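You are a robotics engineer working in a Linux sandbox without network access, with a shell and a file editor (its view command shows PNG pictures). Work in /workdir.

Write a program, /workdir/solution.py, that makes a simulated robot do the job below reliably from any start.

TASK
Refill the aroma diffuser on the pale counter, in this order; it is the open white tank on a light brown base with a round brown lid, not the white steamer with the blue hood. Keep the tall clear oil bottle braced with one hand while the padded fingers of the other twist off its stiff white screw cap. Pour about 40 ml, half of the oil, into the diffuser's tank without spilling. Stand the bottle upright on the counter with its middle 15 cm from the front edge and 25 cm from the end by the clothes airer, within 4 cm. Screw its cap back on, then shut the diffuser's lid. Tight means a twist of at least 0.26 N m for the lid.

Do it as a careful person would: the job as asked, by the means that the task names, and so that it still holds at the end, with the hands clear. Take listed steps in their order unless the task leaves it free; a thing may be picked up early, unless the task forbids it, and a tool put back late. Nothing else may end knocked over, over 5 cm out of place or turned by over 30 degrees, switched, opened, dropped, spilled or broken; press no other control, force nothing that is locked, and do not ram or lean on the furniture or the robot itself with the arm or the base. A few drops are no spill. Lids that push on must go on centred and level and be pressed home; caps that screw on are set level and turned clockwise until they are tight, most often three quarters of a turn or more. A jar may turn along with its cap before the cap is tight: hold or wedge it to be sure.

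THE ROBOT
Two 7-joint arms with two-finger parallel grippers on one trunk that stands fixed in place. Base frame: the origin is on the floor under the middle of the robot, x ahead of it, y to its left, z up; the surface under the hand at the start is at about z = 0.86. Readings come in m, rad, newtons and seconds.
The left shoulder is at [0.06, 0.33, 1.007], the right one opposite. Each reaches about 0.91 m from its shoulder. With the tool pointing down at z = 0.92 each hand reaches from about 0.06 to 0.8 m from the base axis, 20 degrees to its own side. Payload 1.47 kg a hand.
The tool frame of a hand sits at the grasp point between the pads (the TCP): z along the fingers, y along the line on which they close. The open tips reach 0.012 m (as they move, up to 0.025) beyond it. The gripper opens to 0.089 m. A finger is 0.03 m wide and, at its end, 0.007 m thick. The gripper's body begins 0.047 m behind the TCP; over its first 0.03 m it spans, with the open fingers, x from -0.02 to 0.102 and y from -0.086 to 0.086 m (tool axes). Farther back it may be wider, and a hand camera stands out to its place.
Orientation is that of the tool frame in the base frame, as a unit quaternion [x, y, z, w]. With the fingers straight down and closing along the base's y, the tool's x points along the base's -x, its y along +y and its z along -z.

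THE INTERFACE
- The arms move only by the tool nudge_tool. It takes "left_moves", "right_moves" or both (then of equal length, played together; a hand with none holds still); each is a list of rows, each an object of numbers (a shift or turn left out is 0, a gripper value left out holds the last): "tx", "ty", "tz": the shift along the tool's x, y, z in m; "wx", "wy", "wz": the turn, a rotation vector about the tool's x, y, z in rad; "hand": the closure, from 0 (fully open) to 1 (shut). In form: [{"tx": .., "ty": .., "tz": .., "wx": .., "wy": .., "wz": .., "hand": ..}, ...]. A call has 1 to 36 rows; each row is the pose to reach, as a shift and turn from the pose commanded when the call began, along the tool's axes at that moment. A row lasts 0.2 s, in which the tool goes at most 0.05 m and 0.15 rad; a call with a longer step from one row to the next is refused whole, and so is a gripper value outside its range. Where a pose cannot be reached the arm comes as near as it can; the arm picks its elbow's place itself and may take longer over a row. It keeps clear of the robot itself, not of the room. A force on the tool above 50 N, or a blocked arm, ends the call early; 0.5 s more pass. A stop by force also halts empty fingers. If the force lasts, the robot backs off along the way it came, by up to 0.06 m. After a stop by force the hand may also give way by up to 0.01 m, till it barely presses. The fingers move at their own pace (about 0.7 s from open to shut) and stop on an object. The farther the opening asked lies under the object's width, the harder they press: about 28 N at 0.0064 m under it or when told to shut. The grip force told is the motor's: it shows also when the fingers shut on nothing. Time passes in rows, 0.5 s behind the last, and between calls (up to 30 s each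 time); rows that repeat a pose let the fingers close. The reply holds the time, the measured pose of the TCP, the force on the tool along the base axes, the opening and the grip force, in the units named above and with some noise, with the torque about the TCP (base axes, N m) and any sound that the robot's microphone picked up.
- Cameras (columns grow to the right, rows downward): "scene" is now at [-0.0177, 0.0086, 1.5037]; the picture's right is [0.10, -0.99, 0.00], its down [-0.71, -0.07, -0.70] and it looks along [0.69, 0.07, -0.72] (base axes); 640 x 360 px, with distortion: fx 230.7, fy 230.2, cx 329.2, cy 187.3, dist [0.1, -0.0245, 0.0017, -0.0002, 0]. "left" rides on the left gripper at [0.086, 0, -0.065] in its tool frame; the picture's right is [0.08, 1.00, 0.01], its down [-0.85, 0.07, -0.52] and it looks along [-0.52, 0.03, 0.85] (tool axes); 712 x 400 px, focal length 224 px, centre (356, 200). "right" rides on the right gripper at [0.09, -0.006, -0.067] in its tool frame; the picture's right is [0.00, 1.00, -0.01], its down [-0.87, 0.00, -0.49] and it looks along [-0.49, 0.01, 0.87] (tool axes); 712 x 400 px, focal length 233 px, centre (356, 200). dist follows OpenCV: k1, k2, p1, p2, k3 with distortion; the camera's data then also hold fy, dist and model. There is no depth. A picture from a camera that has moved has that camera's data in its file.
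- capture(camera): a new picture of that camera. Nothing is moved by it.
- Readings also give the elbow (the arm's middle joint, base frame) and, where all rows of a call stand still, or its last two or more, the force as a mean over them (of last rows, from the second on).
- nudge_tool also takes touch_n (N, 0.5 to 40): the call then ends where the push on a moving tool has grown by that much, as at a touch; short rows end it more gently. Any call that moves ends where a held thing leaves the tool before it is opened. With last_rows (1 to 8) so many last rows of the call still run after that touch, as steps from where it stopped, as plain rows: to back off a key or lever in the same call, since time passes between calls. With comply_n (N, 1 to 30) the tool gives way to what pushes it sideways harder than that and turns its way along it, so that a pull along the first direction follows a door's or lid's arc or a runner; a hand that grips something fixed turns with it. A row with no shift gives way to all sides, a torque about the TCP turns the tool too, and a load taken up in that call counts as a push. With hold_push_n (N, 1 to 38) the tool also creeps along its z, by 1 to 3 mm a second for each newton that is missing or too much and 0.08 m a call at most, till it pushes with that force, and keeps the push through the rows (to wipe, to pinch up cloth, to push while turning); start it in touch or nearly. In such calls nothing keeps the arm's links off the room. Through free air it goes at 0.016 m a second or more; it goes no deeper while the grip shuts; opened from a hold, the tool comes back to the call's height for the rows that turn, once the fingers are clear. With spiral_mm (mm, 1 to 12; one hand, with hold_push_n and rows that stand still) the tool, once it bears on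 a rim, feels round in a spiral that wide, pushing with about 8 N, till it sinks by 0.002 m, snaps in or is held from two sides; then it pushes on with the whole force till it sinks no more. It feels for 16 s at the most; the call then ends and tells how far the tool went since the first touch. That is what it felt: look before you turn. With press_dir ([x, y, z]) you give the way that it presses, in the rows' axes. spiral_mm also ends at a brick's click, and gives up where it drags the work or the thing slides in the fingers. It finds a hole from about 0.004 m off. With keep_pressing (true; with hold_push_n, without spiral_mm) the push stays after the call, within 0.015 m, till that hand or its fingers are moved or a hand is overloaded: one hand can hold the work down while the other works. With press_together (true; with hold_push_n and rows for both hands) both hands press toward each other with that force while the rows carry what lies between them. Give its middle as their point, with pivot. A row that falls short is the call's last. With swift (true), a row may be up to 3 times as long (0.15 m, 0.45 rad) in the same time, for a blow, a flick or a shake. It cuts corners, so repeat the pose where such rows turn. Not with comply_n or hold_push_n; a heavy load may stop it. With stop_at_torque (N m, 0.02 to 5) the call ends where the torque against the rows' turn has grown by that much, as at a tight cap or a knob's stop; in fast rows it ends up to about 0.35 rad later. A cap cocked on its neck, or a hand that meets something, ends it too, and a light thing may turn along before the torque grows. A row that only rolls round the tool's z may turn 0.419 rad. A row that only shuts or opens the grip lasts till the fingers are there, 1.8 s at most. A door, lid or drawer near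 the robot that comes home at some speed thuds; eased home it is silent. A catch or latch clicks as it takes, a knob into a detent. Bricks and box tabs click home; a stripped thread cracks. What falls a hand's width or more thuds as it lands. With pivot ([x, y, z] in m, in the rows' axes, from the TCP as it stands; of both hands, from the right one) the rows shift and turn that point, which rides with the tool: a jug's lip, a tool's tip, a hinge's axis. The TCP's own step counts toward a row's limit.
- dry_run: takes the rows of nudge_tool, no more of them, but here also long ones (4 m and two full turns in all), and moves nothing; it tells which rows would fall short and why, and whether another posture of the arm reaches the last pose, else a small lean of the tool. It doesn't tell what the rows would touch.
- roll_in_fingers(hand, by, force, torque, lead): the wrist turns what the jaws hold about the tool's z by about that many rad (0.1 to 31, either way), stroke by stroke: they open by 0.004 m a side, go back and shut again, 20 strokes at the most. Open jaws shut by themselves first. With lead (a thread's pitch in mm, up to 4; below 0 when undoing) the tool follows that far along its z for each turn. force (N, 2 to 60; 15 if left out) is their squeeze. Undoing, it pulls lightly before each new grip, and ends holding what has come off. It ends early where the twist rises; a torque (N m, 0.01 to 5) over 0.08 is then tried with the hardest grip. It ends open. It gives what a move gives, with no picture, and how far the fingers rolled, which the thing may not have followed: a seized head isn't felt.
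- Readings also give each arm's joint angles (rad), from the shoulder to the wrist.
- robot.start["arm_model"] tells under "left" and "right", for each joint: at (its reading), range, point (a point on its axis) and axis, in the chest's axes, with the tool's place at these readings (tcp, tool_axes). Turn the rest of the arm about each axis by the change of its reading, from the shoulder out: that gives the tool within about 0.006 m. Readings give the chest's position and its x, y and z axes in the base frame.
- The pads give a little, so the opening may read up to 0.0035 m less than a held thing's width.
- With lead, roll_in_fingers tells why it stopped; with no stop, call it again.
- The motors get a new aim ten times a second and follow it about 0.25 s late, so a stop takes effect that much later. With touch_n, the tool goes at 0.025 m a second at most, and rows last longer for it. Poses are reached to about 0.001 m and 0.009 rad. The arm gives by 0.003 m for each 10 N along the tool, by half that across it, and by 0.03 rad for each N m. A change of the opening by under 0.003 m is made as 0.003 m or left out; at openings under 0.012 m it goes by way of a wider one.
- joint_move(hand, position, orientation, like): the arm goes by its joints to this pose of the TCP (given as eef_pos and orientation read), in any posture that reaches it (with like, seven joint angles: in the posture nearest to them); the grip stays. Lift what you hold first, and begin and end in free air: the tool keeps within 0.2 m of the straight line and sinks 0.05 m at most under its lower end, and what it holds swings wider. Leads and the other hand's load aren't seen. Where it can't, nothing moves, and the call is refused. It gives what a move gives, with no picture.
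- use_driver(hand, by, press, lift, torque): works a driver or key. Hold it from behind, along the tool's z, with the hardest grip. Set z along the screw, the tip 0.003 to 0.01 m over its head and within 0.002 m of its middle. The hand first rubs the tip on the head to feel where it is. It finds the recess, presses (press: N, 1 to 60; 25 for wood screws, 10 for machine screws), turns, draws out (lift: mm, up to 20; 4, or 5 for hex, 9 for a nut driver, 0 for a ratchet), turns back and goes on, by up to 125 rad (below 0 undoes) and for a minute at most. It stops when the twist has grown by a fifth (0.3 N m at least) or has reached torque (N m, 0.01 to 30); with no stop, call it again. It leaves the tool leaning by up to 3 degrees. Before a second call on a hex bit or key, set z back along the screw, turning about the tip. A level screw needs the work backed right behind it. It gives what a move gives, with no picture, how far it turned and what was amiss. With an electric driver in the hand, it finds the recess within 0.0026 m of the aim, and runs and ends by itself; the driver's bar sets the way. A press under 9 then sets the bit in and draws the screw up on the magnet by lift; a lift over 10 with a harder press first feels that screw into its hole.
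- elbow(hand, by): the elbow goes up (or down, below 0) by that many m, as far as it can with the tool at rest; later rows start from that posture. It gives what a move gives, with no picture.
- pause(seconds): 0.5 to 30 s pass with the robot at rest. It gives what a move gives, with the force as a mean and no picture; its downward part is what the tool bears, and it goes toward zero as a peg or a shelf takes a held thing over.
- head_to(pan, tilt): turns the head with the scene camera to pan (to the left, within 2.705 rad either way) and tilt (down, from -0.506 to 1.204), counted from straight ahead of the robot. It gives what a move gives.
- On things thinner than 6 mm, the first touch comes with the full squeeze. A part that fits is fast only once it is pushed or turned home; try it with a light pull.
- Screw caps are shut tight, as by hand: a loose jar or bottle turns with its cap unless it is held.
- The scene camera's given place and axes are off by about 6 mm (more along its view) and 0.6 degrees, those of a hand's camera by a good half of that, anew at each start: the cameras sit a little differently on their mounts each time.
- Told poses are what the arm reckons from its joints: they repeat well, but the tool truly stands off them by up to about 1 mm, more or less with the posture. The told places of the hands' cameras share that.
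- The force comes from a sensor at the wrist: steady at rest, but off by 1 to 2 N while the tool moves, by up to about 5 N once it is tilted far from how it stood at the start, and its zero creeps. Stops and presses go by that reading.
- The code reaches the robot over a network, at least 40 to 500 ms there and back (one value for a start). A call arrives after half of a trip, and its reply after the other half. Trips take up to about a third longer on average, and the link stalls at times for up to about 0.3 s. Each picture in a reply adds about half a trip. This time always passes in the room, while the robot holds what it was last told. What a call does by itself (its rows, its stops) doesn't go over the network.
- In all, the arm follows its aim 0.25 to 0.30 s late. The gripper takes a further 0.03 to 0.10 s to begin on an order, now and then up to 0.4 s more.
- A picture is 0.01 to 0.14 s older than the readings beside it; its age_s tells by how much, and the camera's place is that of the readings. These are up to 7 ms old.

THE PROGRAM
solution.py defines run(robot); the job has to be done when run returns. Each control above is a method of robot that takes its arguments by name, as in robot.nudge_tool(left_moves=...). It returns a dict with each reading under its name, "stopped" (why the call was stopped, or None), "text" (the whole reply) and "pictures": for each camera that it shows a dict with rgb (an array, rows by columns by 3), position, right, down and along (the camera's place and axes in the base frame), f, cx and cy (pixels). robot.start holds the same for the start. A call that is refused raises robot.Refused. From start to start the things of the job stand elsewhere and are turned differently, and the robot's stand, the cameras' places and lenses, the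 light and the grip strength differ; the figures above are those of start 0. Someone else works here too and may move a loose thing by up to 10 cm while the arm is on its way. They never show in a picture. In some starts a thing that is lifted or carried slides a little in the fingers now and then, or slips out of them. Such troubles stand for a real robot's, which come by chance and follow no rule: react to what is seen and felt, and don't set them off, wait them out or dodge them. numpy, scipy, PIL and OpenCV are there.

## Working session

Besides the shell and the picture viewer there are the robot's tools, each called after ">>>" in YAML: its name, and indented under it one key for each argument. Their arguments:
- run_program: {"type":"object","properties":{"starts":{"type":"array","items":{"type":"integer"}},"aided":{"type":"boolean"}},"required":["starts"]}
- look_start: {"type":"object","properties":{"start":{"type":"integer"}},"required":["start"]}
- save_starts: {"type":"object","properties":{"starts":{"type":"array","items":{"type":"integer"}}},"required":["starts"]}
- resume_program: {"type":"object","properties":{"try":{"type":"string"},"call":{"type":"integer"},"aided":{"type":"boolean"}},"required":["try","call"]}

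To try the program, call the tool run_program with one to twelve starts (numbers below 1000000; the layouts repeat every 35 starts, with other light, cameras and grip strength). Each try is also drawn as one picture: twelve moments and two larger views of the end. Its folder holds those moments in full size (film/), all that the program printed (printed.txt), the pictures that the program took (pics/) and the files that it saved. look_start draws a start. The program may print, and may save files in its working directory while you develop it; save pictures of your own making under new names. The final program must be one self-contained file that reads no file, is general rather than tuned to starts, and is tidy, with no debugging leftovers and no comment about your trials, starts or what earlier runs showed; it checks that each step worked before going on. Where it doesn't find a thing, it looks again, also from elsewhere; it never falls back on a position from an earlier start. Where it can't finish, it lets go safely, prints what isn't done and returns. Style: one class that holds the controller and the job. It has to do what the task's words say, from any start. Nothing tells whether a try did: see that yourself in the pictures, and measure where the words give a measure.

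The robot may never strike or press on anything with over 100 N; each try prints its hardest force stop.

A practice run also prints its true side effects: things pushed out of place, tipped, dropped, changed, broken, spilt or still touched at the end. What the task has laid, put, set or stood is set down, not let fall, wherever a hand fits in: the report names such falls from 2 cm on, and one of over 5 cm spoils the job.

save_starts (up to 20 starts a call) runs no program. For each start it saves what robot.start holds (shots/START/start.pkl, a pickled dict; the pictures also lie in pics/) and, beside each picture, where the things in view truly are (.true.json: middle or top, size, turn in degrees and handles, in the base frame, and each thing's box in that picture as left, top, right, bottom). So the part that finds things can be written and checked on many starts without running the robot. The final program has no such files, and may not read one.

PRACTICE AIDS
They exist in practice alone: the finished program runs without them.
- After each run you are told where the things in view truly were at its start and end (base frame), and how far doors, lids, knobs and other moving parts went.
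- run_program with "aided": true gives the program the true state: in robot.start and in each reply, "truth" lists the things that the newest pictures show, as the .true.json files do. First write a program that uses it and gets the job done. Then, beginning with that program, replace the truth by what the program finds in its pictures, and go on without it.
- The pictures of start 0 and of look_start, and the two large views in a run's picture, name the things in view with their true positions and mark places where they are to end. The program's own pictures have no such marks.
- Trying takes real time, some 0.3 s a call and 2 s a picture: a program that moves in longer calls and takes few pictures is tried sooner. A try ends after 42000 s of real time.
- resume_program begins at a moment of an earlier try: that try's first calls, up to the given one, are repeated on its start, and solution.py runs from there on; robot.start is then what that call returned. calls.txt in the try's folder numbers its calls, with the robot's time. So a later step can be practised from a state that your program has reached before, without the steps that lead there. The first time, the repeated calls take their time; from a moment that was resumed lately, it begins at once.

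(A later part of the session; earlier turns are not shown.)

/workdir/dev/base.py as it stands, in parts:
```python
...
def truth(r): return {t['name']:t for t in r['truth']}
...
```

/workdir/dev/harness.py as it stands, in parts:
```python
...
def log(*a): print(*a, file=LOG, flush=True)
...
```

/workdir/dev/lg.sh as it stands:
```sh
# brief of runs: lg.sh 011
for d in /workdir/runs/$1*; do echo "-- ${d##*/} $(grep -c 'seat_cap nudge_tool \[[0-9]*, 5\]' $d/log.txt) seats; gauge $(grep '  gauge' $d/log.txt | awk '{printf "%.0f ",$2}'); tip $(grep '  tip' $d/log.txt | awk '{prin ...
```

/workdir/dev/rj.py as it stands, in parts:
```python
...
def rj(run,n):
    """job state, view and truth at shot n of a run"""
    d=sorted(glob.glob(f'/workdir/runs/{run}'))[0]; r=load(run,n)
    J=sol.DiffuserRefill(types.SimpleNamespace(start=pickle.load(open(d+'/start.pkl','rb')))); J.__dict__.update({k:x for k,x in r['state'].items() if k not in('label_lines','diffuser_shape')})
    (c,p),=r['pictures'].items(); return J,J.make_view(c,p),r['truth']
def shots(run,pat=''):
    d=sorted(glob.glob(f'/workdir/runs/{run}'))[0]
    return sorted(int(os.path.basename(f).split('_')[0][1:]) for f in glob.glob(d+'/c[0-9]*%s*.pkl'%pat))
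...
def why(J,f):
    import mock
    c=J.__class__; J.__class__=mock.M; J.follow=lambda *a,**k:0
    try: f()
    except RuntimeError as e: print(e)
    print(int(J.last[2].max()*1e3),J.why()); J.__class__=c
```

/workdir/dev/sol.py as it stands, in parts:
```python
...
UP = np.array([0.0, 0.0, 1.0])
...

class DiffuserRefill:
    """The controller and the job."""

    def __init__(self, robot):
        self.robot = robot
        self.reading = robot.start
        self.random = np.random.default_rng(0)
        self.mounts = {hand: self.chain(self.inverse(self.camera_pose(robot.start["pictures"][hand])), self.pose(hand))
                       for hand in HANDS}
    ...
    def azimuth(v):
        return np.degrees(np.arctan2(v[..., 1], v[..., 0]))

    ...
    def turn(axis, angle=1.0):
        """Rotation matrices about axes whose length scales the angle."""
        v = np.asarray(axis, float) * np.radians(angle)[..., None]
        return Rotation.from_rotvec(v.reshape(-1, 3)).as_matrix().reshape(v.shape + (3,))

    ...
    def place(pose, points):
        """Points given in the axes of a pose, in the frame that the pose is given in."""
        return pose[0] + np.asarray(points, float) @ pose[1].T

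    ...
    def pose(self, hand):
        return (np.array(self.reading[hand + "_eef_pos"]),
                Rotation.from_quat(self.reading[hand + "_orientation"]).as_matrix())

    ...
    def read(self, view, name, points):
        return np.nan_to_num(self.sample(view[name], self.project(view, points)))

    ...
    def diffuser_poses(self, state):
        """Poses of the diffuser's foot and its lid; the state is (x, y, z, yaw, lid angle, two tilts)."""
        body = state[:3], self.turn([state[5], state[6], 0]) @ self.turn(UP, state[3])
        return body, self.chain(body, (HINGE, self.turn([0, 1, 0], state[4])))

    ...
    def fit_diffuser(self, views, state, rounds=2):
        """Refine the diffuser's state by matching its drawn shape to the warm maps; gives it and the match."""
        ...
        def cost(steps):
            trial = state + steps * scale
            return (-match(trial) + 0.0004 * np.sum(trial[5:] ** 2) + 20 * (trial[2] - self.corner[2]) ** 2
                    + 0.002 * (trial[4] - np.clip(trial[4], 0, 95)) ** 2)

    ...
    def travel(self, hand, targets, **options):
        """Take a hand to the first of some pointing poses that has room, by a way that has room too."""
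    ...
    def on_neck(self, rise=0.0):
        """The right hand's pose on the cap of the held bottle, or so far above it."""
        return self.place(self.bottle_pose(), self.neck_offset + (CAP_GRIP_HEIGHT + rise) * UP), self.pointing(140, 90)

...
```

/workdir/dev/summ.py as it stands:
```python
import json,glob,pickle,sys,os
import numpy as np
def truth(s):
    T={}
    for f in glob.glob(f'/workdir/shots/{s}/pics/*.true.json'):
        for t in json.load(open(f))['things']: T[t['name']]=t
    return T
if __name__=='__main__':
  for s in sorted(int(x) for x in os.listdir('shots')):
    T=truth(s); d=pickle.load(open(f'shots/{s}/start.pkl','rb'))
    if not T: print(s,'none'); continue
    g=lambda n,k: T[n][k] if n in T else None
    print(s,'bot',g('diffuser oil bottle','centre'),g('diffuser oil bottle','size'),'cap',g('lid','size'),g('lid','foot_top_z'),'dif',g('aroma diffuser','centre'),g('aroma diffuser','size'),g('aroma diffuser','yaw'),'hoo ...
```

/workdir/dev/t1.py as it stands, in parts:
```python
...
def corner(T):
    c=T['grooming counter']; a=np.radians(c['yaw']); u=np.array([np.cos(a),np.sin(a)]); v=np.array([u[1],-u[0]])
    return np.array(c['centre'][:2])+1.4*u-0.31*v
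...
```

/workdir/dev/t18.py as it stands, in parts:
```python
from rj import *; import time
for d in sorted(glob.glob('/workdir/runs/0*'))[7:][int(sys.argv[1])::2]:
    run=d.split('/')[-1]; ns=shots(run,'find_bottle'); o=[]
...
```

```bash
cd /workdir; bash dev/lg.sh 013 | cut -c1-150; cat > dev/tr.sh <<'E'
# tr.sh run pattern lines : condensed log from the first match on
awk "/$2/{n++} n>=1" /workdir/runs/$1/log.txt | grep -v "capture\|   held\|   shot\|^==" | sed 's/screw_cap_on\///; s/stand_bottle\///; s/fetch_cap\///; s/pick_cap_up\///; s/nudge_tool//; s/stopped in row/ST/; s/  */ /g' | cut -c1-${4:-150} | head -${3:-30}
E
bash dev/tr.sh 013_start10 "fetch_cap" 24
```

```text
-- 013_start10 0 seats; gauge 81 81 81 81 ; tip 104.6 ; rolls -3.8 ; 0 alarms; calls 114 t 234.4
TROUBLE screw_cap_on practice drop
TROUBLE stand_bottle the right hand has no room to move
TROUBLE screw_cap_on the right hand has no room to move
TROUBLE screw_cap_on the right hand has no room to move
TROUBLE screw_cap_on the right hand has no room to move
TROUBLE screw_cap_on the right hand has no room to move
-- 013_start12 11 seats; gauge 81 81 80 80 ; tip 104.6 ; rolls -7.2 -7.3 4.6 ; 0 alarms; calls 183 t 498.9
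TROUBLE unscrew_cap practice drop
TROUBLE screw_cap_on the cap does not go over the neck
-- 013_start13 2 seats; gauge 80 79 79 79 ; tip 104.6 ; rolls -7.0 4.6 ; 0 alarms; calls 179 t 407.1
TROUBLE unscrew_cap practice drop
TROUBLE shut_lid the lid is still open
TROUBLE shut_lid the lid is still open
-- 013_start16 1 seats; gauge 79 79 80 80 ; tip 104.6 ; rolls -7.2 4.6 ; 0 alarms; calls 187 t 404.6
TROUBLE unscrew_cap stopped in row 12 (right hand): the held thing left the tool; the commanded pose is now the measured one
TROUBLE stand_bottle stopped in row 7 (right hand): the held thing left the tool; the commanded pose is now the measured one
TROUBLE screw_cap_on practice drop
-- 013_start22 1 seats; gauge 79 79 78 79 ; tip 104.6 ; rolls -4.2 4.5 ; 0 alarms; calls 149 t 322.6
TROUBLE screw_cap_on practice drop
-- 013_start34 0 seats; gauge 79 79 78 78 ; tip 104.6 ; rolls -4.0 ; 0 alarms; calls 336 t 650.4
TROUBLE screw_cap_on practice drop
TROUBLE stand_bottle the fallen cap was not found
TROUBLE screw_cap_on the fallen cap was not found
TROUBLE stand_bottle the fallen cap was not found
TROUBLE screw_cap_on the fallen cap was not found
TROUBLE stand_bottle the fallen cap was not found
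TROUBLE screw_cap_on the fallen cap was not found
TROUBLE stand_bottle stopped in row 4 (right hand): the held thing left the tool; the commanded pose is now the measured one
TROUBLE screw_cap_on stopped in row 4 (right hand): the held thing left the tool; the commanded pose is now the measured one
#68 t141.3 lift_bottle/shift [9] p[0.408 0.12 0.963] w63.2 F[ 0.5 -0.2 -0.4] 
#70 t145.0 travel [13] p[0.423 0.277 1.056] w63.2 F[ 0.1 -0.2 -0.4] 
#71 t146.1 grip [2] p[ 0.463 -0.271 1.166] w88.7 F[ 0.1 -0.5 0.4] 
#72 t148.6 find_cap/look_down/travel [9] p[ 0.469 -0.117 1.155] w88.7 F[ 0. -0.6 0.4] 
 cap [ 0.43 -0.042 0.871] [0. 0. 1.] 0.447162673094364 [[0.43, -0.04, 0.876], -29.0, 90]
#74 t151.6 find_cap/look_down/travel [9] p[ 0.304 -0.081 1.035] w88.7 F[ 0.1 -0.6 0.3] 
#76 t153.9 find_cap/look_down/travel [7] p[ 0.406 -0.181 1.035] w88.7 F[-0.1 -0.6 0.3] 
 fitcap [ 0.43 -0.04 0.874] [ 0.489 0.872 -0. ] 0.6241289886978935
 end [-0.489 -0.872 0. ]
#78 t160.8 travel [29] p[ 0.43 -0.04 0.923] w88.7 F[ 0.3 -0.5 0.5] 
 fitcap [ 0.43 -0.039 0.874] [ 0.502 0.865 -0. ] 0.5713059335060302
#80 t163.4 shift [5, 5] p[ 0.429 -0.039 0.884] w88.7 F[ 0. -0.4 0.2] 
#81 t165.4 grip [2] p[ 0.429 -0.039 0.885] w36.7 F[-1.1 -0.8 3.5] 
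#82 t167.5 shift [7] p[ 0.43 -0.04 0.924] w36.7 F[ 0.3 -0.8 0.2] 
#83 t174.5 put_cap_down/travel [31] p[ 0.432 -0.043 0.916] w36.7 F[-0.1 -0.8 0.3] 
#84 t178.2 put_cap_down/shift [20, 3] p[ 0.431 -0.043 0.881] w36.7 F[ 0.3 -1.3 1.3] ST 15 (right hand): the force on the tool changed by as much as wa
#85 t179.6 put_cap_down/grip [2] p[ 0.431 -0.043 0.881] w88.7 F[ 0.1 -0.8 0.4] 
#86 t181.3 put_cap_down/shift [5] p[ 0.431 -0.043 0.941] w88.7 F[ 0.1 -0.9 0.4] 
#87 t182.3 grip [2] p[ 0.431 -0.043 0.941] w88.7 F[ 0.2 -0.8 0.5] 
#88 t185.1 find_cap/look_down/travel [10] p[ 0.47 -0.119 1.155] w88.7 F[ 0.1 -0.9 0. ] 
 cap [ 0.435 -0.044 0.871] [ 0. -0. 1.] 0.6801162610144124 [[0.434, -0.042, 0.872], 115.0, 0]
#90 t188.1 find_cap/look_down/travel [9] p[ 0.309 -0.083 1.035] w88.7 F[ 0.2 -0.7 0.2] 
 joints [-0.77 -0.71 0.82 2.32 -2.11 -1.25 1.77] predicted [-0.87 -0.8 0.85 2.33 -2.04 -1.34 1.71]
#92 t190.4 find_cap/look_down/travel [7] p[ 0.409 -0.183 1.035] w88.7 F[ 0. -0.5 0.4] 
```

```bash
cd /workdir; bash dev/tr.sh 013_start34 "fetch_cap" 400 | grep -v "look_down\|fitcap\|joints" | head -64 | cut -c1-130
```

```text
#64 t135.1 lift_bottle/shift [9] p[0.4 0.131 0.97 ] w64.4 F[ 0.5 -0.1 0. ] 
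#66 t138.8 travel [13] p[0.436 0.289 1.064] w64.4 F[ 0.5 0.1 -0.6] 
#67 t139.9 grip [2] p[ 0.406 -0.261 1.176] w88.8 F[-0.2 -0.5 -0.7] 
 cap [ 0.432 -0.43 0.883] [-0.885 0.466 -0. ] 0.3362204948128672 [[0.417, -0.171, 1.128], -159.0, 3]
 cap [ 0.437 -0.428 0.883] [-0.957 0.291 -0. ] 0.4444699487057702 [[0.417, -0.171, 1.128], -159.0, 3]
 end [-0.959 0.282 -0. ]
#80 t163.1 travel [19] p[ 0.432 -0.447 0.933] w88.8 F[-0.5 -0.2 -0.4] 
#82 t166.0 shift [5, 5] p[ 0.433 -0.447 0.895] w88.8 F[-0.5 -0.2 0.9] ST 5 (right hand): the force on the tool changed by as much 
#83 t168.1 shift [7] p[ 0.433 -0.447 0.935] w88.8 F[-0.4 -0.4 -0.5] 
#84 t169.1 grip [2] p[ 0.433 -0.447 0.935] w88.8 F[-0.4 -0.5 -0.4] 
 cap [ 0.431 -0.429 0.883] [-0.84 0.542 -0. ] 0.256056397261903 [[0.417, -0.171, 1.128], -159.0, 3]
 end [-0.964 0.267 -0. ]
#91 t185.5 travel [20] p[ 0.432 -0.449 0.932] w88.8 F[-0.7 -0.8 -0.3] 
#93 t188.4 shift [5, 5] p[ 0.433 -0.45 0.895] w88.8 F[-0.6 -0.2 1.1] ST 5 (right hand): the force on the tool changed by as much a
#94 t190.4 shift [7] p[ 0.433 -0.45 0.935] w88.8 F[-0.6 -0.8 -0.5] 
#95 t191.5 grip [2] p[ 0.433 -0.45 0.935] w88.8 F[-0.6 -0.7 -0.6] 
 cap [ 0.432 -0.429 0.883] [-0.855 0.518 -0. ] 0.2881598313749621 [[0.417, -0.171, 1.128], -159.0, 3]
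 end [-0.963 0.27 -0. ]
#102 t208.1 travel [20] p[ 0.433 -0.447 0.933] w88.8 F[-0.6 -0.7 -0.4] 
#104 t211.0 shift [5, 5] p[ 0.434 -0.448 0.895] w88.8 F[-1.1 -0.4 0.7] ST 5 (right hand): the force on the tool changed by as much
#105 t213.1 shift [7] p[ 0.435 -0.448 0.935] w88.8 F[-0.5 -0.6 -0.3] 
#106 t214.1 grip [2] p[ 0.434 -0.448 0.935] w88.8 F[-0.6 -0.7 -0.4] 
 cap [ 0.431 -0.429 0.883] [-0.835 0.55 -0. ] 0.2508077336596327 [[0.417, -0.171, 1.128], -159.0, 3]
 end [-0.958 0.288 -0. ]
#113 t230.5 travel [19] p[ 0.433 -0.447 0.933] w88.8 F[-0.5 -0.6 -0.2] 
#115 t233.4 shift [5, 5] p[ 0.434 -0.448 0.896] w88.8 F[-0.6 0.1 1.5] ST 5 (right hand): the force on the tool changed by as much 
#116 t235.5 shift [7] p[ 0.434 -0.448 0.936] w88.8 F[-0.5 -0.5 -0.2] 
#117 t236.6 grip [2] p[ 0.434 -0.448 0.935] w88.8 F[-0.6 -0.6 -0.2] 
 cap [ 0.433 -0.43 0.883] [-0.861 0.508 -0. ] 0.2560649463586406 [[0.417, -0.171, 1.128], -159.0, 3]
 cap [ 0.439 -0.43 0.883] [-0.956 0.292 -0. ] 0.3656359678196796 [[0.417, -0.171, 1.128], -159.0, 3]
 cap [ 0.842 -0.244 0.883] [ 0.681 0.732 -0. ] 0.1786808554851128 [[0.417, -0.171, 1.128], -159.0, 3]
 cap [ 0.439 -0.436 0.883] [-0.91 0.415 -0. ] 0.32676936854044025 [[0.417, -0.171, 1.128], -159.0, 3]
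 cap [ 0.593 -0.6 0.883] [-0.95 0.312 -0. ] 0.18323089054324967 [[0.417, -0.171, 1.128], -159.0, 3]
 cap [ 0.356 -0.463 0.883] [ 0.994 0.106 -0. ] 0.4440581392421158 [[0.417, -0.171, 1.128], -159.0, 3]
TROUBLE stand_bottle the fallen cap was not found
TROUBLE screw_cap_on the fallen cap was not found
#147 t288.1 travel [4] p[0.436 0.289 1.064] w64.0 F[ 0.2 -0.1 -1.1] 
#148 t289.2 grip [2] p[ 0.337 -0.606 1.042] w88.8 F[-0.5 -0.5 -0.3] 
 cap [ 0.432 -0.435 0.883] [-0.898 0.44 -0. ] 0.2394766573671004 [[0.417, -0.171, 1.128], -159.0, 3]
 end [-0.959 0.284 -0. ]
#155 t305.2 travel [19] p[ 0.434 -0.448 0.932] w88.8 F[-0.4 -0.5 -0.4] 
#157 t308.1 shift [5, 5] p[ 0.433 -0.448 0.896] w88.8 F[-0.5 -0.1 1. ] ST 5 (right hand): the force on the tool changed by as much
#158 t310.2 shift [7] p[ 0.433 -0.448 0.935] w88.8 F[-0.4 -0.6 -0.6] 
#159 t311.2 grip [2] p[ 0.433 -0.448 0.935] w88.8 F[-0.4 -0.5 -0.6] 
 cap [ 0.433 -0.429 0.883] [-0.861 0.509 -0. ] 0.2499190326818637 [[0.417, -0.171, 1.128], -159.0, 3]
 end [-0.957 0.291 -0. ]
#166 t327.6 travel [19] p[ 0.435 -0.442 0.933] w88.8 F[-0.4 -0.3 -0.2] 
#168 t330.4 shift [5, 5] p[ 0.436 -0.443 0.899] w88.8 F[-0.1 -0.1 1.3] ST 5 (right hand): the force on the tool changed by as much
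#169 t332.4 shift [7] p[ 0.436 -0.443 0.938] w88.8 F[-0.4 -0.3 -0.5] 
#170 t333.5 grip [2] p[ 0.436 -0.443 0.938] w88.8 F[-0.6 -0.4 -0.4] 
 cap [ 0.432 -0.437 0.883] [-0.89 0.456 -0. ] 0.2584000508346923 [[0.417, -0.171, 1.128], -159.0, 3]
 end [-0.958 0.288 -0. ]
#177 t349.7 travel [19] p[ 0.434 -0.449 0.933] w88.8 F[-0.5 -0.5 -0.5] 
#179 t352.6 shift [5, 5] p[ 0.435 -0.449 0.896] w88.8 F[-0.5 0. 0.6] ST 5 (right hand): the force on the tool changed by as much a
#180 t354.7 shift [7] p[ 0.435 -0.45 0.935] w88.8 F[-0.8 -0.4 -0.5] 
#181 t355.7 grip [2] p[ 0.435 -0.45 0.935] w88.8 F[-0.7 -0.6 -0.6] 
 cap [ 0.433 -0.432 0.883] [-0.876 0.481 -0. ] 0.25416271313691724 [[0.417, -0.171, 1.128], -159.0, 3]
 end [-0.95 0.311 -0. ]
#188 t371.8 travel [19] p[ 0.434 -0.449 0.932] w88.8 F[-0.5 -0.3 -0.6] 
#190 t374.7 shift [5, 5] p[ 0.435 -0.449 0.896] w88.8 F[-0.4 0.3 0.8] ST 5 (right hand): the force on the tool changed by as much 
#191 t376.8 shift [7] p[ 0.434 -0.449 0.935] w88.8 F[-0.4 -0.4 -0.6] 
#192 t377.9 grip [2] p[ 0.434 -0.449 0.935] w88.8 F[-0.5 -0.2 -0.6] 
 cap [ 0.436 -0.439 0.883] [-0.966 0.26 -0. ] 0.24335043863235647 [[0.417, -0.171, 1.128], -159.0, 3]
 cap [ 0.435 -0.445 0.883] [-0.956 0.294 -0. ] 0.35987640978386204 [[0.417, -0.171, 1.128], -159.0, 3]
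```

```bash
cd /workdir; bash dev/tr.sh 013_start10 "^#92" 22 130; for s in 10 12 13 16 22 34; do echo $s $(grep -A1 "fitcap" runs/013_start$s/log.txt | grep fitcap | awk '{printf "%.2f ",$NF}'); done; bash dev/tr.sh 013_start13 "shut_lid" 300 140 | grep "diffuser\|plan\|TROUBLE\|, [56]\]"
```

```text
#92 t190.4 find_cap/look_down/travel [7] p[ 0.409 -0.183 1.035] w88.7 F[ 0. -0.5 0.4] 
 fitcap [ 0.434 -0.043 0.871] [ 0. -0. 1.] 0.7899002704259049
 end [ 0. -0. 1.]
#94 t193.2 travel [9] p[ 0.434 -0.043 0.924] w88.7 F[ 0.2 -0.2 0.2] 
 fitcap [ 0.434 -0.043 0.871] [0. 0. 1.] 0.46340185281970214
#96 t195.9 shift [5, 5] p[ 0.434 -0.043 0.883] w88.7 F[ 0.2 -0.5 0.3] 
#97 t197.4 grip [2] p[ 0.434 -0.043 0.884] w37.3 F[ 0.1 -0.5 0.3] 
#98 t199.4 shift [7] p[ 0.433 -0.043 0.924] w37.3 F[ 0.2 -0.5 0.2] 
TROUBLE stand_bottle the right hand has no room to move
TROUBLE screw_cap_on the right hand has no room to move
#99 t202.9 set_bottle_down/travel [13] p[0.407 0.121 0.947] w63.2 F[ 0.6 0.2 -0.6] 
#100 t203.8 set_bottle_down/raise_left_elbow elbow ['left', 0.3] p[0.407 0.121 0.948] w63.2 F[ 0.8 0.3 -0.5] 
#101 t207.3 set_bottle_down/shift [24, 4] p[0.408 0.121 0.927] w63.2 F[ 0.2 -0.2 0.5] ST 14 (left hand): the force on the tool cha
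 joints [ 0.29 0.18 -0.41 2.6 1.58 1.65 -2.76] predicted [ 0.29 0.26 -0.41 2.58 1.59 1.67 -2.82]
#102 t208.8 grip [2] p[0.408 0.121 0.927] w88.4 F[0.4 0.1 0.5] 
#103 t210.6 grip [2] p[0.407 0.121 0.927] w63.2 F[1.2 0.3 1. ] 
TROUBLE screw_cap_on the right hand has no room to move
TROUBLE screw_cap_on the right hand has no room to move
TROUBLE screw_cap_on the right hand has no room to move
#105 t212.6 let_go/put_cap_down/travel [5] p[ 0.431 -0.043 0.916] w37.3 F[ 0. -0.5 0.1] 
#106 t216.1 let_go/put_cap_down/shift [20, 3] p[ 0.432 -0.043 0.883] w37.3 F[-0.2 -0.1 0.3] ST 14 (right hand): the force on the t
#107 t217.8 let_go/put_cap_down/grip [2] p[ 0.432 -0.043 0.883] w88.7 F[ 0.1 -0.1 0.4] 
10 0.62 0.57 0.79 0.46
12 0.78 0.47
13 0.75 0.47
16 0.76 0.69 0.59 0.61 0.70 0.46 0.73 0.49
22 0.80 0.67 0.62 0.57 0.78 0.46
34 0.40 0.41 0.30 0.41 0.27 0.41 0.30 0.42 0.29 0.40 0.39 0.38 0.37 0.41 0.29 0.40 0.35 0.41 0.30 0.41 0.29 0.40 0.38 0.39 0.39 0.39 0.39 0.37 0.39 0.41 0.30 0.40 0.27 0.41 0.29 0.41 0.29 0.42 0.28 0.40 0.41 0.28
 diffuser [ 0.607 -0.035 0.859 0.952 92.787 -2. 0.416] err [-4.5, -1.2, 6.2] -1.0 lid 91.4 age 0
 lid plan (np.float64(0.029914805705600254), 'left') [ 0.146 -0.928 -0.342]
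 diffuser [ 0.614 -0.036 0.858 2.21 94.465 -2.333 -1.222] err [1.7, -1.6, 5.9] 0.2 lid 91.4 age 0
#134 t312.7 shut_lid [19, 6] p[ 0.619 -0.007 1.111] w0.0 F[-0.2 -0.3 -0.9] 
#135 t318.7 shut_lid [19, 6] p[ 0.541 -0.014 1.02 ] w0.0 F[-0.4 -0.4 -0.8] 
#136 t324.1 shut_lid [24, 5] p[ 0.54 -0.014 0.989] w0.0 F[-0.3 -0.3 -0.5] 
 diffuser [ 0.609 -0.034 0.858 1.236 89.491 -0.726 -0.212] err [-2.9, -0.2, 5.3] -0.8 lid 88.8 age 0
TROUBLE shut_lid the lid is still open
 diffuser [ 0.609 -0.034 0.858 1.985 92.789 -0.538 -0.649] err [-3.4, -0.3, 5.2] -0.0 lid 88.8 age 0
 lid plan (np.float64(0.03515407610861745), 'left') [ 0.163 -0.925 -0.342]
 diffuser [ 0.613 -0.035 0.859 2.227 90.515 -2.088 -0.506] err [0.9, -1.0, 6.4] 0.2 lid 88.8 age 0
#151 t350.1 shut_lid [19, 6] p[ 0.618 -0.008 1.109] w0.0 F[-0.3 -0.2 -0.8] 
#152 t355.9 shut_lid [19, 6] p[ 0.542 -0.014 1.021] w0.0 F[-0.4 -0.3 -1.1] 
#153 t361.4 shut_lid [24, 5] p[ 0.54 -0.015 0.99 ] w0.0 F[-0.2 -0.1 -0.7] 
 diffuser [ 0.61 -0.033 0.858 1.6 90.957 -0.24 -1.346] err [-2.0, 0.8, 5.2] -0.4 lid 85.9 age 0
TROUBLE shut_lid the lid is still open
 diffuser [ 0.609 -0.035 0.857 -0.094 85.445 -1.826 -0.063] err [-2.9, -0.7, 4.6] -2.1 lid 85.9 age 0
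 lid plan (np.float64(0.02327124232549884), 'left') [-0.002 -0.985 -0.174]
 diffuser [ 0.613 -0.035 0.858 2.286 86.621 -2.007 -0.072] err [1.3, -0.7, 5.7] 0.3 lid 85.9 age 0
#168 t387.3 shut_lid [18, 6] p[ 0.62 -0.004 1.103] w0.0 F[-0.2 -0.7 -0.3] 
#169 t393.0 shut_lid [18, 6] p[ 0.547 -0.009 1.017] w0.0 F[-0.3 0.1 -1. ] ['heard: thud']
#170 t397.6 shut_lid [24, 5] p[ 0.544 -0.011 0.995] w0.0 F[-0.2 0. -0.8] ST 20 (left hand): the force on the tool changed by as much as was 
 diffuser [ 0.61 -0.035 0.857 2.645 -0.12 -1.682 0.258] err [-1.6, -0.8, 4.9] 0.6 lid -0.0 age 0
```

```bash
cd /workdir; bash dev/tr.sh 013_start12 "unscrew_cap" 16 130; bash dev/tr.sh 013_start12 "seat_cap" 300 100 | grep ", 5\]\|TROU" 
```

```text
#33 t63.8 unscrew_cap/grip_at_neck/travel [17] p[0.491 0.077 1.121] w88.6 F[ 0. 0.1 -0.2] 
#34 t66.3 unscrew_cap/grip_at_neck [8] p[0.492 0.076 1.073] w88.6 F[-0.2 0.2 0. ] 
#35 t68.5 unscrew_cap/grip_at_neck/grip [2] p[0.492 0.076 1.073] w37.4 F[-0.5 -0.3 -0.1] 
#36 t102.3 unscrew_cap/lift_cap/turn_cap roll_in_fingers ['right', -12, 60, -3, 2.0] p[0.492 0.075 1.082] w37.4 F[ 0.1 0.1 -0.3] i
#37 t103.5 unscrew_cap/lift_cap/grip [2] p[0.492 0.075 1.082] w37.4 F[ 0.1 0. -0.3] 
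#38 t106.2 unscrew_cap/lift_cap/shift [5, 10] p[0.492 0.075 1.122] w37.4 F[ 0. 0.4 -0.5] 
#39 t107.8 unscrew_cap/grip [2] p[0.492 0.075 1.122] w88.9 F[-0.1 0.4 -0.5] 
#40 t109.6 unscrew_cap/grip [2] p[0.492 0.075 1.122] w0.0 F[ 0.1 0.5 -0.5] 
TROUBLE unscrew_cap practice drop
#41 t111.5 unscrew_cap/grip_at_neck/withdraw/grip [2] p[0.492 0.075 1.122] w88.9 F[ 0. 0.5 -0.5] 
#42 t117.0 unscrew_cap/grip_at_neck/withdraw/travel [23] p[ 0.443 -0.221 1.173] w88.9 F[ 0.2 0.1 -0.6] 
#43 t121.4 unscrew_cap/grip_at_neck/travel [17] p[0.493 0.076 1.122] w88.9 F[0.3 0.1 0. ] 
#44 t124.0 unscrew_cap/grip_at_neck [9] p[0.493 0.074 1.071] w88.9 F[0.2 0.3 0. ] 
#45 t125.6 unscrew_cap/grip_at_neck/grip [2] p[0.493 0.075 1.071] w37.1 F[0. 0.3 0.2] 
#46 t163.5 unscrew_cap/lift_cap/turn_cap roll_in_fingers ['right', -12, 60, -3, 2.0] p[0.493 0.075 1.08 ] w37.1 F[-0.2 0.6 -0.4] i
#47 t164.8 unscrew_cap/lift_cap/grip [2] p[0.493 0.075 1.08 ] w37.1 F[-0.2 0.6 -0.4] 
#79 t225.7 seat_cap [31, 5] p[0.378 0.161 1.098] w37.1 F[0.2 0.2 0. ] ST 12 (right hand): the force 
#83 t235.6 seat_cap [31, 5] p[0.376 0.161 1.098] w37.1 F[0. 0.3 0.1] ST 12 (right hand): the force o
#87 t245.5 seat_cap [32, 5] p[0.375 0.16 1.098] w37.1 F[0. 0.2 0.4] ST 13 (right hand): the force on
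#91 t255.4 seat_cap [32, 5] p[0.375 0.158 1.098] w37.1 F[0. 0.5 0.5] ST 13 (right hand): the force o
#95 t265.4 seat_cap [32, 5] p[0.375 0.157 1.098] w37.1 F[-0.1 -0.2 0.6] ST 13 (right hand): the forc
#99 t275.2 seat_cap [31, 5] p[0.375 0.159 1.098] w37.1 F[ 0. -0.1 0.5] ST 12 (right hand): the force
#103 t285.1 seat_cap [32, 5] p[0.376 0.157 1.098] w37.1 F[-0.1 0.4 0.3] ST 13 (right hand): the forc
#107 t294.8 seat_cap [31, 5] p[0.375 0.157 1.098] w37.1 F[0. 0.1 0.3] ST 12 (right hand): the force 
#111 t304.7 seat_cap [32, 5] p[0.375 0.16 1.098] w37.1 F[0.3 0.1 0.3] ST 13 (right hand): the force 
#115 t314.6 seat_cap [31, 5] p[0.374 0.159 1.098] w37.1 F[0.2 0. 0.3] ST 12 (right hand): the force 
TROUBLE screw_cap_on the cap does not go over the neck
#143 t380.8 shift [5, 5] p[0.406 0.008 0.891] w88.9 F[ 0.2 -0.1 0.2] 
#155 t414.8 seat_cap [32, 5] p[0.377 0.162 1.081] w37.4 F[-0.9 -0.4 0.2] ST 22 (right hand): the for
#174 t488.6 shut_lid [23, 5] p[0.57 0.178 1.01 ] w0.0 F[ 0.2 -0.4 0.6] ST 16 (left hand): the force 
```

View /workdir/runs/013_start34/film.png

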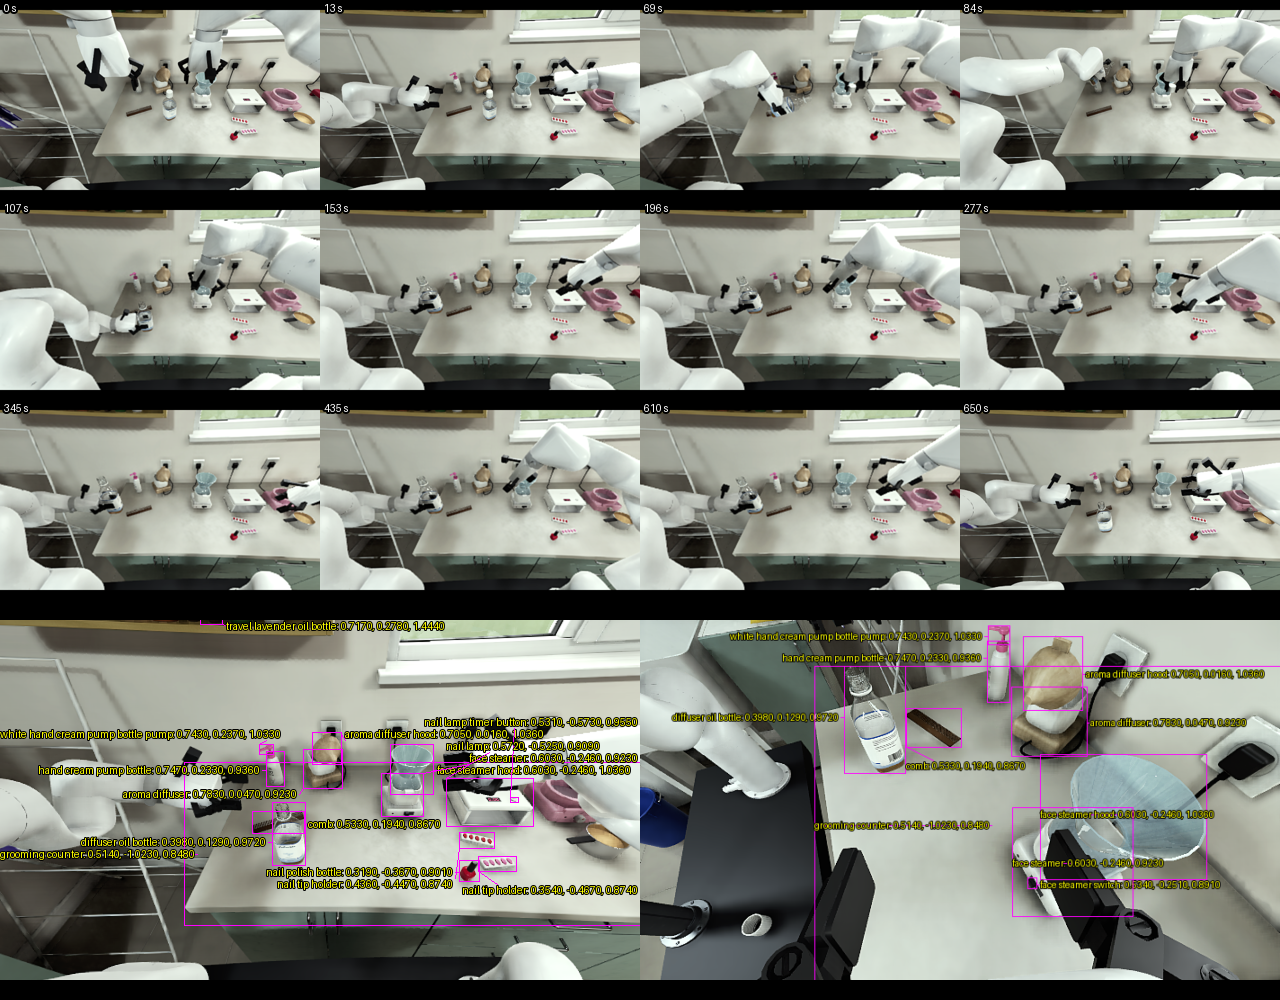

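```bash
cd /workdir/dev; cat lay.py | head -30; cat > /tmp/a.py <<'E'
import sys; sys.path.insert(0,'/workdir/dev')
from rj import *; from lay import truth
S=set();Tl=[]
for n in list(range(37))+[38,70,73]:
    T=truth(n)
    if not T: continue
    for k in('aroma diffuser','diffuser oil bottle','lid','aroma diffuser hood'):
        if k in T and k!='aroma diffuser hood': S.add((k,str(T[k].get('size'))))
    d=T.get('aroma diffuser')
    if d and (d.get('tilt') or abs(d['centre'][2]-.0575-T['diffuser oil bottle']['centre'][2]+.1065)>.0012): Tl.append((n,d.get('tilt'),round(d['centre'][2]-.0575-T['diffuser oil bottle']['centre'][2]+.1065,4)))
print(S,Tl)
run='013_start10'; J,v,T=rj(run,shots(run,'check_hold')[-1]); print(J.reading['right_joint angles'],J.azimuth(J.pose('right')[1][:,0]))
why(J,J.hold_cap_aside); why(J,lambda:J.travel('right',[J.on_neck(.05)])); p,R=J.pose('right'); why(J,lambda:J.travel('right',[(p+.25*UP,R)]))
E
python /tmp/a.py; grep -h "  diffuser" ../runs/01[123]*/log.txt | sed 's/.*\] err/err/' | awk '{print $2,$3,$4,$5}' | tr -d '[],' | python -c "
import sys,numpy as np
a=np.array([l.split() for l in sys.stdin],float); print(len(a),a.mean(0).round(1),a.std(0).round(1),np.abs(a).max(0))"; grep -h -B1 -A6 "lid plan" ../runs/01[123]*/log.txt | grep "  diffuser" | cut -c1-130
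```

```text
from summ import *
def corner(T):
    c=T['grooming counter']; a=np.radians(c['yaw']); u=np.array([np.cos(a),np.sin(a)]); v=np.array([u[1],-u[0]])
    return np.array(c['centre'][:2])+1.4*u-0.31*v
if __name__=='__main__':
  names={}
  for s in range(35):
    T=truth(s)
    if not T: continue
    D=T['aroma diffuser']; d=np.array(D['centre'][:2]); b=np.array(T['diffuser oil bottle']['centre'][:2])
    print(s,d,'L %.2f R %.2f'%(np.linalg.norm(d-[.06,.33]),np.linalg.norm(d-[.06,-.33])),'H %d'%((D['yaw']+90+180)%360-180),'bot',b,'R %.2f'%np.linalg.norm(b-[.06,-.33]),'%d'%((T['diffuser oil bottle']['yaw']+125)%90-125),'sep %.2f'%np.linalg.norm(b-d))
    a=np.radians(T['grooming counter']['yaw']-90); A=np.array([[np.cos(a),np.sin(a)],[np.sin(a),-np.cos(a)]])
    for n,t in T.items():
        if 'centre' in t and 'size' in t:
            c=A@(np.array(t['centre'][:2])-corner(T))
            if -0.7<c[1]<1.0: names.setdefault(n,[]).append([*c,t['centre'][2]-T['grooming counter']['foot_top_z'][1],*t['size']])
  for n,v in names.items(): v=np.array(v); print(n,len(v),v[:,:3].min(0).round(2),v[:,:3].max(0).round(2),v[0,3:])
def truejob(s):
    from mont import job
    J=job(s); T=truth(s); z0=T['grooming counter']['foot_top_z'][1]; D=T['aroma diffuser']
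    J.corner=np.r_[corner(T),z0]; J.counter_axes=J.turn([0,0,1],T['grooming counter']['yaw']-90)
    J.diffuser=np.array([*D['centre'][:2],z0,D['yaw']+90,T['aroma diffuser hood']['now'],0,0])
    J.neighbours=[(J.on_counter(.37,.62),.085,.24),(J.on_counter(.48,.14),.035,.18)]
    return J,T
{('aroma diffuser', '[0.13, 0.13, 0.115]'), ('diffuser oil bottle', '[0.076, 0.076, 0.213]'), ('lid', '[0.038, 0.038, 0.03]')} [(9, 5, 0.006), (33, 1, 0.001)]
[-1.841, -0.84, 1.967, 1.454, -2.367, -1.363, 2.011] 69.7962075302115
the right hand has no room to move
-673 ('spare', 11, 12, array([-2.66, -0.63,  2.45,  0.74, -2.74, -1.66, -0.31]))
the right hand has no room to move
-885 ('spare', 11, 12, array([-1.92, -0.98,  1.65,  0.69, -1.94, -1.66,  1.17]))
the right hand has no room to move
-1435 ('spare', 11, 12, array([-2.35, -0.85,  1.88,  0.37, -2.13, -1.66,  2.29]))
65 [ 1.3 -0.5  0.2 -0.3] [3.3 2.  3.1 0.9] [8.9 4.6 6.4 3.3]
   diffuser [  0.691  -0.016   0.869 161.242  90.317   0.419   0.781] err [2.4, -0.4, 1.0] 0.2 lid 88.4 age 0
   diffuser [  0.69   -0.015   0.867 160.471  84.146   1.436   0.391] err [1.2, 1.1, -1.3] -0.5 lid 88.4 age 0
   diffuser [ 0.672 -0.15   0.869 27.093 93.359 -0.88  -0.212] err [-1.5, -3.5, 1.3] -1.9 lid 91.5 age 0
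   diffuser [ 0.675 -0.146  0.864 28.359 90.044  0.142 -0.251] err [2.4, 0.2, -3.6] -0.6 lid 91.5 age 0
   diffuser [   0.79     0.043    0.864 -158.406   94.559   -0.9     -0.793] err [6.8, -3.6, -1.8] -0.4 lid 95.0 age 0
   diffuser [   0.79     0.044    0.864 -157.777   93.628   -0.826   -1.371] err [7.3, -2.8, -1.1] 0.2 lid 95.0 age 0
   diffuser [   0.79     0.045    0.864 -159.29    94.469   -0.111   -0.779] err [7.0, -2.1, -1.9] -1.3 lid 95.0 age 0
   diffuser [   0.789    0.043    0.864 -157.041   93.179   -1.313   -1.211] err [6.1, -4.0, -1.8] 1.0 lid 95.0 age 0
   diffuser [  0.74   -0.096   0.854 119.868  88.787   0.466   0.12 ] err [3.2, -0.7, -3.1] 0.9 lid 90.1 age 0
   diffuser [  0.738  -0.091   0.854 118.176  80.932   0.886  -0.723] err [0.9, 3.7, -3.1] -0.8 lid 90.1 age 0
   diffuser [   0.632   -0.       0.858 -141.231   92.399   -0.902    1.052] err [0.8, -2.2, -1.1] -0.2 lid 92.5 age 0
   diffuser [   0.633    0.004    0.857 -140.227   94.648   -0.853    0.888] err [2.2, 1.9, -2.9] 0.8 lid 92.5 age 0
   diffuser [ 0.641  0.176  0.866 17.336 85.788  0.054  0.266] err [-0.8, -1.8, 2.8] 0.3 lid 90.1 age 0
   diffuser [ 0.642  0.177  0.865 17.341 90.575 -1.205 -0.296] err [-0.1, -0.7, 1.6] 0.3 lid 90.1 age 0
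   diffuser [ 0.607 -0.035  0.859  0.952 92.787 -2.     0.416] err [-4.5, -1.2, 6.2] -1.0 lid 91.4 age 0
   diffuser [ 0.614 -0.036  0.858  2.21  94.465 -2.333 -1.222] err [1.7, -1.6, 5.9] 0.2 lid 91.4 age 0
   diffuser [ 0.609 -0.034  0.858  1.985 92.789 -0.538 -0.649] err [-3.4, -0.3, 5.2] -0.0 lid 88.8 age 0
   diffuser [ 0.613 -0.035  0.859  2.227 90.515 -2.088 -0.506] err [0.9, -1.0, 6.4] 0.2 lid 88.8 age 0
   diffuser [ 0.609 -0.035  0.857 -0.094 85.445 -1.826 -0.063] err [-2.9, -0.7, 4.6] -2.1 lid 85.9 age 0
   diffuser [ 0.613 -0.035  0.858  2.286 86.621 -2.007 -0.072] err [1.3, -0.7, 5.7] 0.3 lid 85.9 age 0
   diffuser [ 0.658  0.017  0.86  11.336 94.472  0.235  0.081] err [-2.6, -2.5, 2.7] 0.3 lid 92.9 age 0
   diffuser [ 0.66   0.024  0.857  8.985 90.889  0.228 -0.373] err [-0.6, 4.6, -0.9] -2.0 lid 92.9 age 0
   diffuser [ 0.624 -0.009  0.866 26.952 93.401  0.193  0.321] err [0.0, 1.1, -1.5] -0.0 lid 95.0 age 0
   diffuser [ 0.624 -0.008  0.866 25.99  93.245 -0.034 -0.529] err [0.1, 1.5, -1.9] -1.0 lid 95.0 age 0
```

```bash
cd /workdir/dev; cat > t19.py <<'E'
from rj import *; import re
src=open('sol.py').read(); old='0.0004 * np.sum(trial[5:] ** 2) + 20 * (trial[2] - self.corner[2]) ** 2'; assert old in src
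sets=[]
for d in sorted(glob.glob('/workdir/runs/0*'))[7:]:
    run=d.split('/')[-1]; ns=shots(run,'shut_lid')[:2]
    if len(ns)<2: continue
    V=[]
    for n in ns: J,v,T=rj(run,n); V.append(v)
    if [v['camera'] for v in V]==['left','right'] and 'aroma diffuser hood' in T: sets.append((run,J,V,T))
for d in sorted(glob.glob('/workdir/runs/0*start9')):
    run=d.split('/')[-1]; V=[]
    for n in (4,5,6): J,v,T=rj(run,n); V.append(v)
    J.corner[2]=T['diffuser oil bottle']['centre'][2]-.1065; sets.append((run,J,V,T))
print([s[0][9:] for s in sets])
for new in [old]+['%g * np.hypot(*trial[5:]) + %g * (trial[2] - self.corner[2] - 0.0012*np.hypot(*trial[5:])) ** 2'%p for p in((.003,300),(.006,1000),(.012,1000))]:
    g={}; exec(src.replace(old,new),g); E=[]
    for run,J,V,T in sets:
        J.__class__=g['DiffuserRefill']; s,m=J.fit_diffuser(V,J.diffuser); t=T['aroma diffuser']
        true=np.r_[np.array(t['centre'])-[0,0,.0575],t['yaw']+90,90,0,0]; s2=s.copy(); s2[4]=90
        e=(J.place(J.diffuser_poses(s2)[1],[-.118,0,0])-J.place(J.diffuser_poses(true)[1],[-.118,0,0]))@J.turn(UP,true[3])
        E.append(np.r_[e*1e3,s[4]-T['aroma diffuser hood']['now'],np.hypot(*s[5:])])
    print(new[:50]); print(np.array(E).T.round().astype(int))
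E
python t19.py; grep "   held" ../runs/013_start13/log.txt | head -3
```

```text
['18', '27', '7', '33', '12', '13', '16', '22', '9', '9']
0.0004 * np.sum(trial[5:] ** 2) + 20 * (trial[2] -
[[ -5   3  -4  -8   0   1  -1  -1  -3   0]
 [  2   0   1   0   5   8   3   1 -12 -13]
 [ -2  -3  -4  -2   1   7  -1  -1  -2  -1]
 [ -4  -3  -4   2   0   1  -1  -2  -2  -3]
 [  1   1   1   1   1   2   1   1   2   3]]
0.003 * np.hypot(*trial[5:]) + 300 * (trial[2] - s
[[ -5   0  -2  -8   0   1   0   0  -4   1]
 [  2  -2   0   1   5   8   2   1 -11 -11]
 [ -1  -2  -2  -1   1   5  -1  -2  -2  -3]
 [ -2  -1  -6   2   1   1  -1  -2  -1  -4]
 [  1   0   0   1   1   3   0   0   2   3]]
0.006 * np.hypot(*trial[5:]) + 1000 * (trial[2] - 
[[ -2   1  -1  -6   0   2  -1  -1  -3   0]
 [  1  -2  -1   0   2   8   2   0 -10 -10]
 [ -1  -2  -2  -2   1   3  -1  -1  -4  -4]
 [ -6  -1  -5   1   0   0  -2  -1  -2  -4]
 [  0   0   0   0   0   3   0   0   1   2]]
0.012 * np.hypot(*trial[5:]) + 1000 * (trial[2] - 
[[-4  0  0 -5  0  2 -1  0 -4 -5]
 [ 2 -2  0  0  2  4  1  1 -8 -7]
 [ 0 -1 -1 -2  1  1 -1 -2 -4 -4]
 [-3 -1 -7  1  1  0 -3 -2 -1 -1]
 [ 0  0  0  0  0  0  0  0  0  0]]
   held [0.1, 0.0, 2.8] [ 1. -0.  0.] match 0.56 err(tool) [-0.4, -0.7, -0.5] age 0
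   held [-0.6, 0.0, 3.1] [ 1.    -0.    -0.001] match 0.58 err(tool) [-0.3, -1.0, -0.2] age 0
   held [0.3, 0.0, 1.7] [ 1.    -0.     0.011] match 0.55 err(tool) [-0.1, -0.3, -0.9] age 0
```

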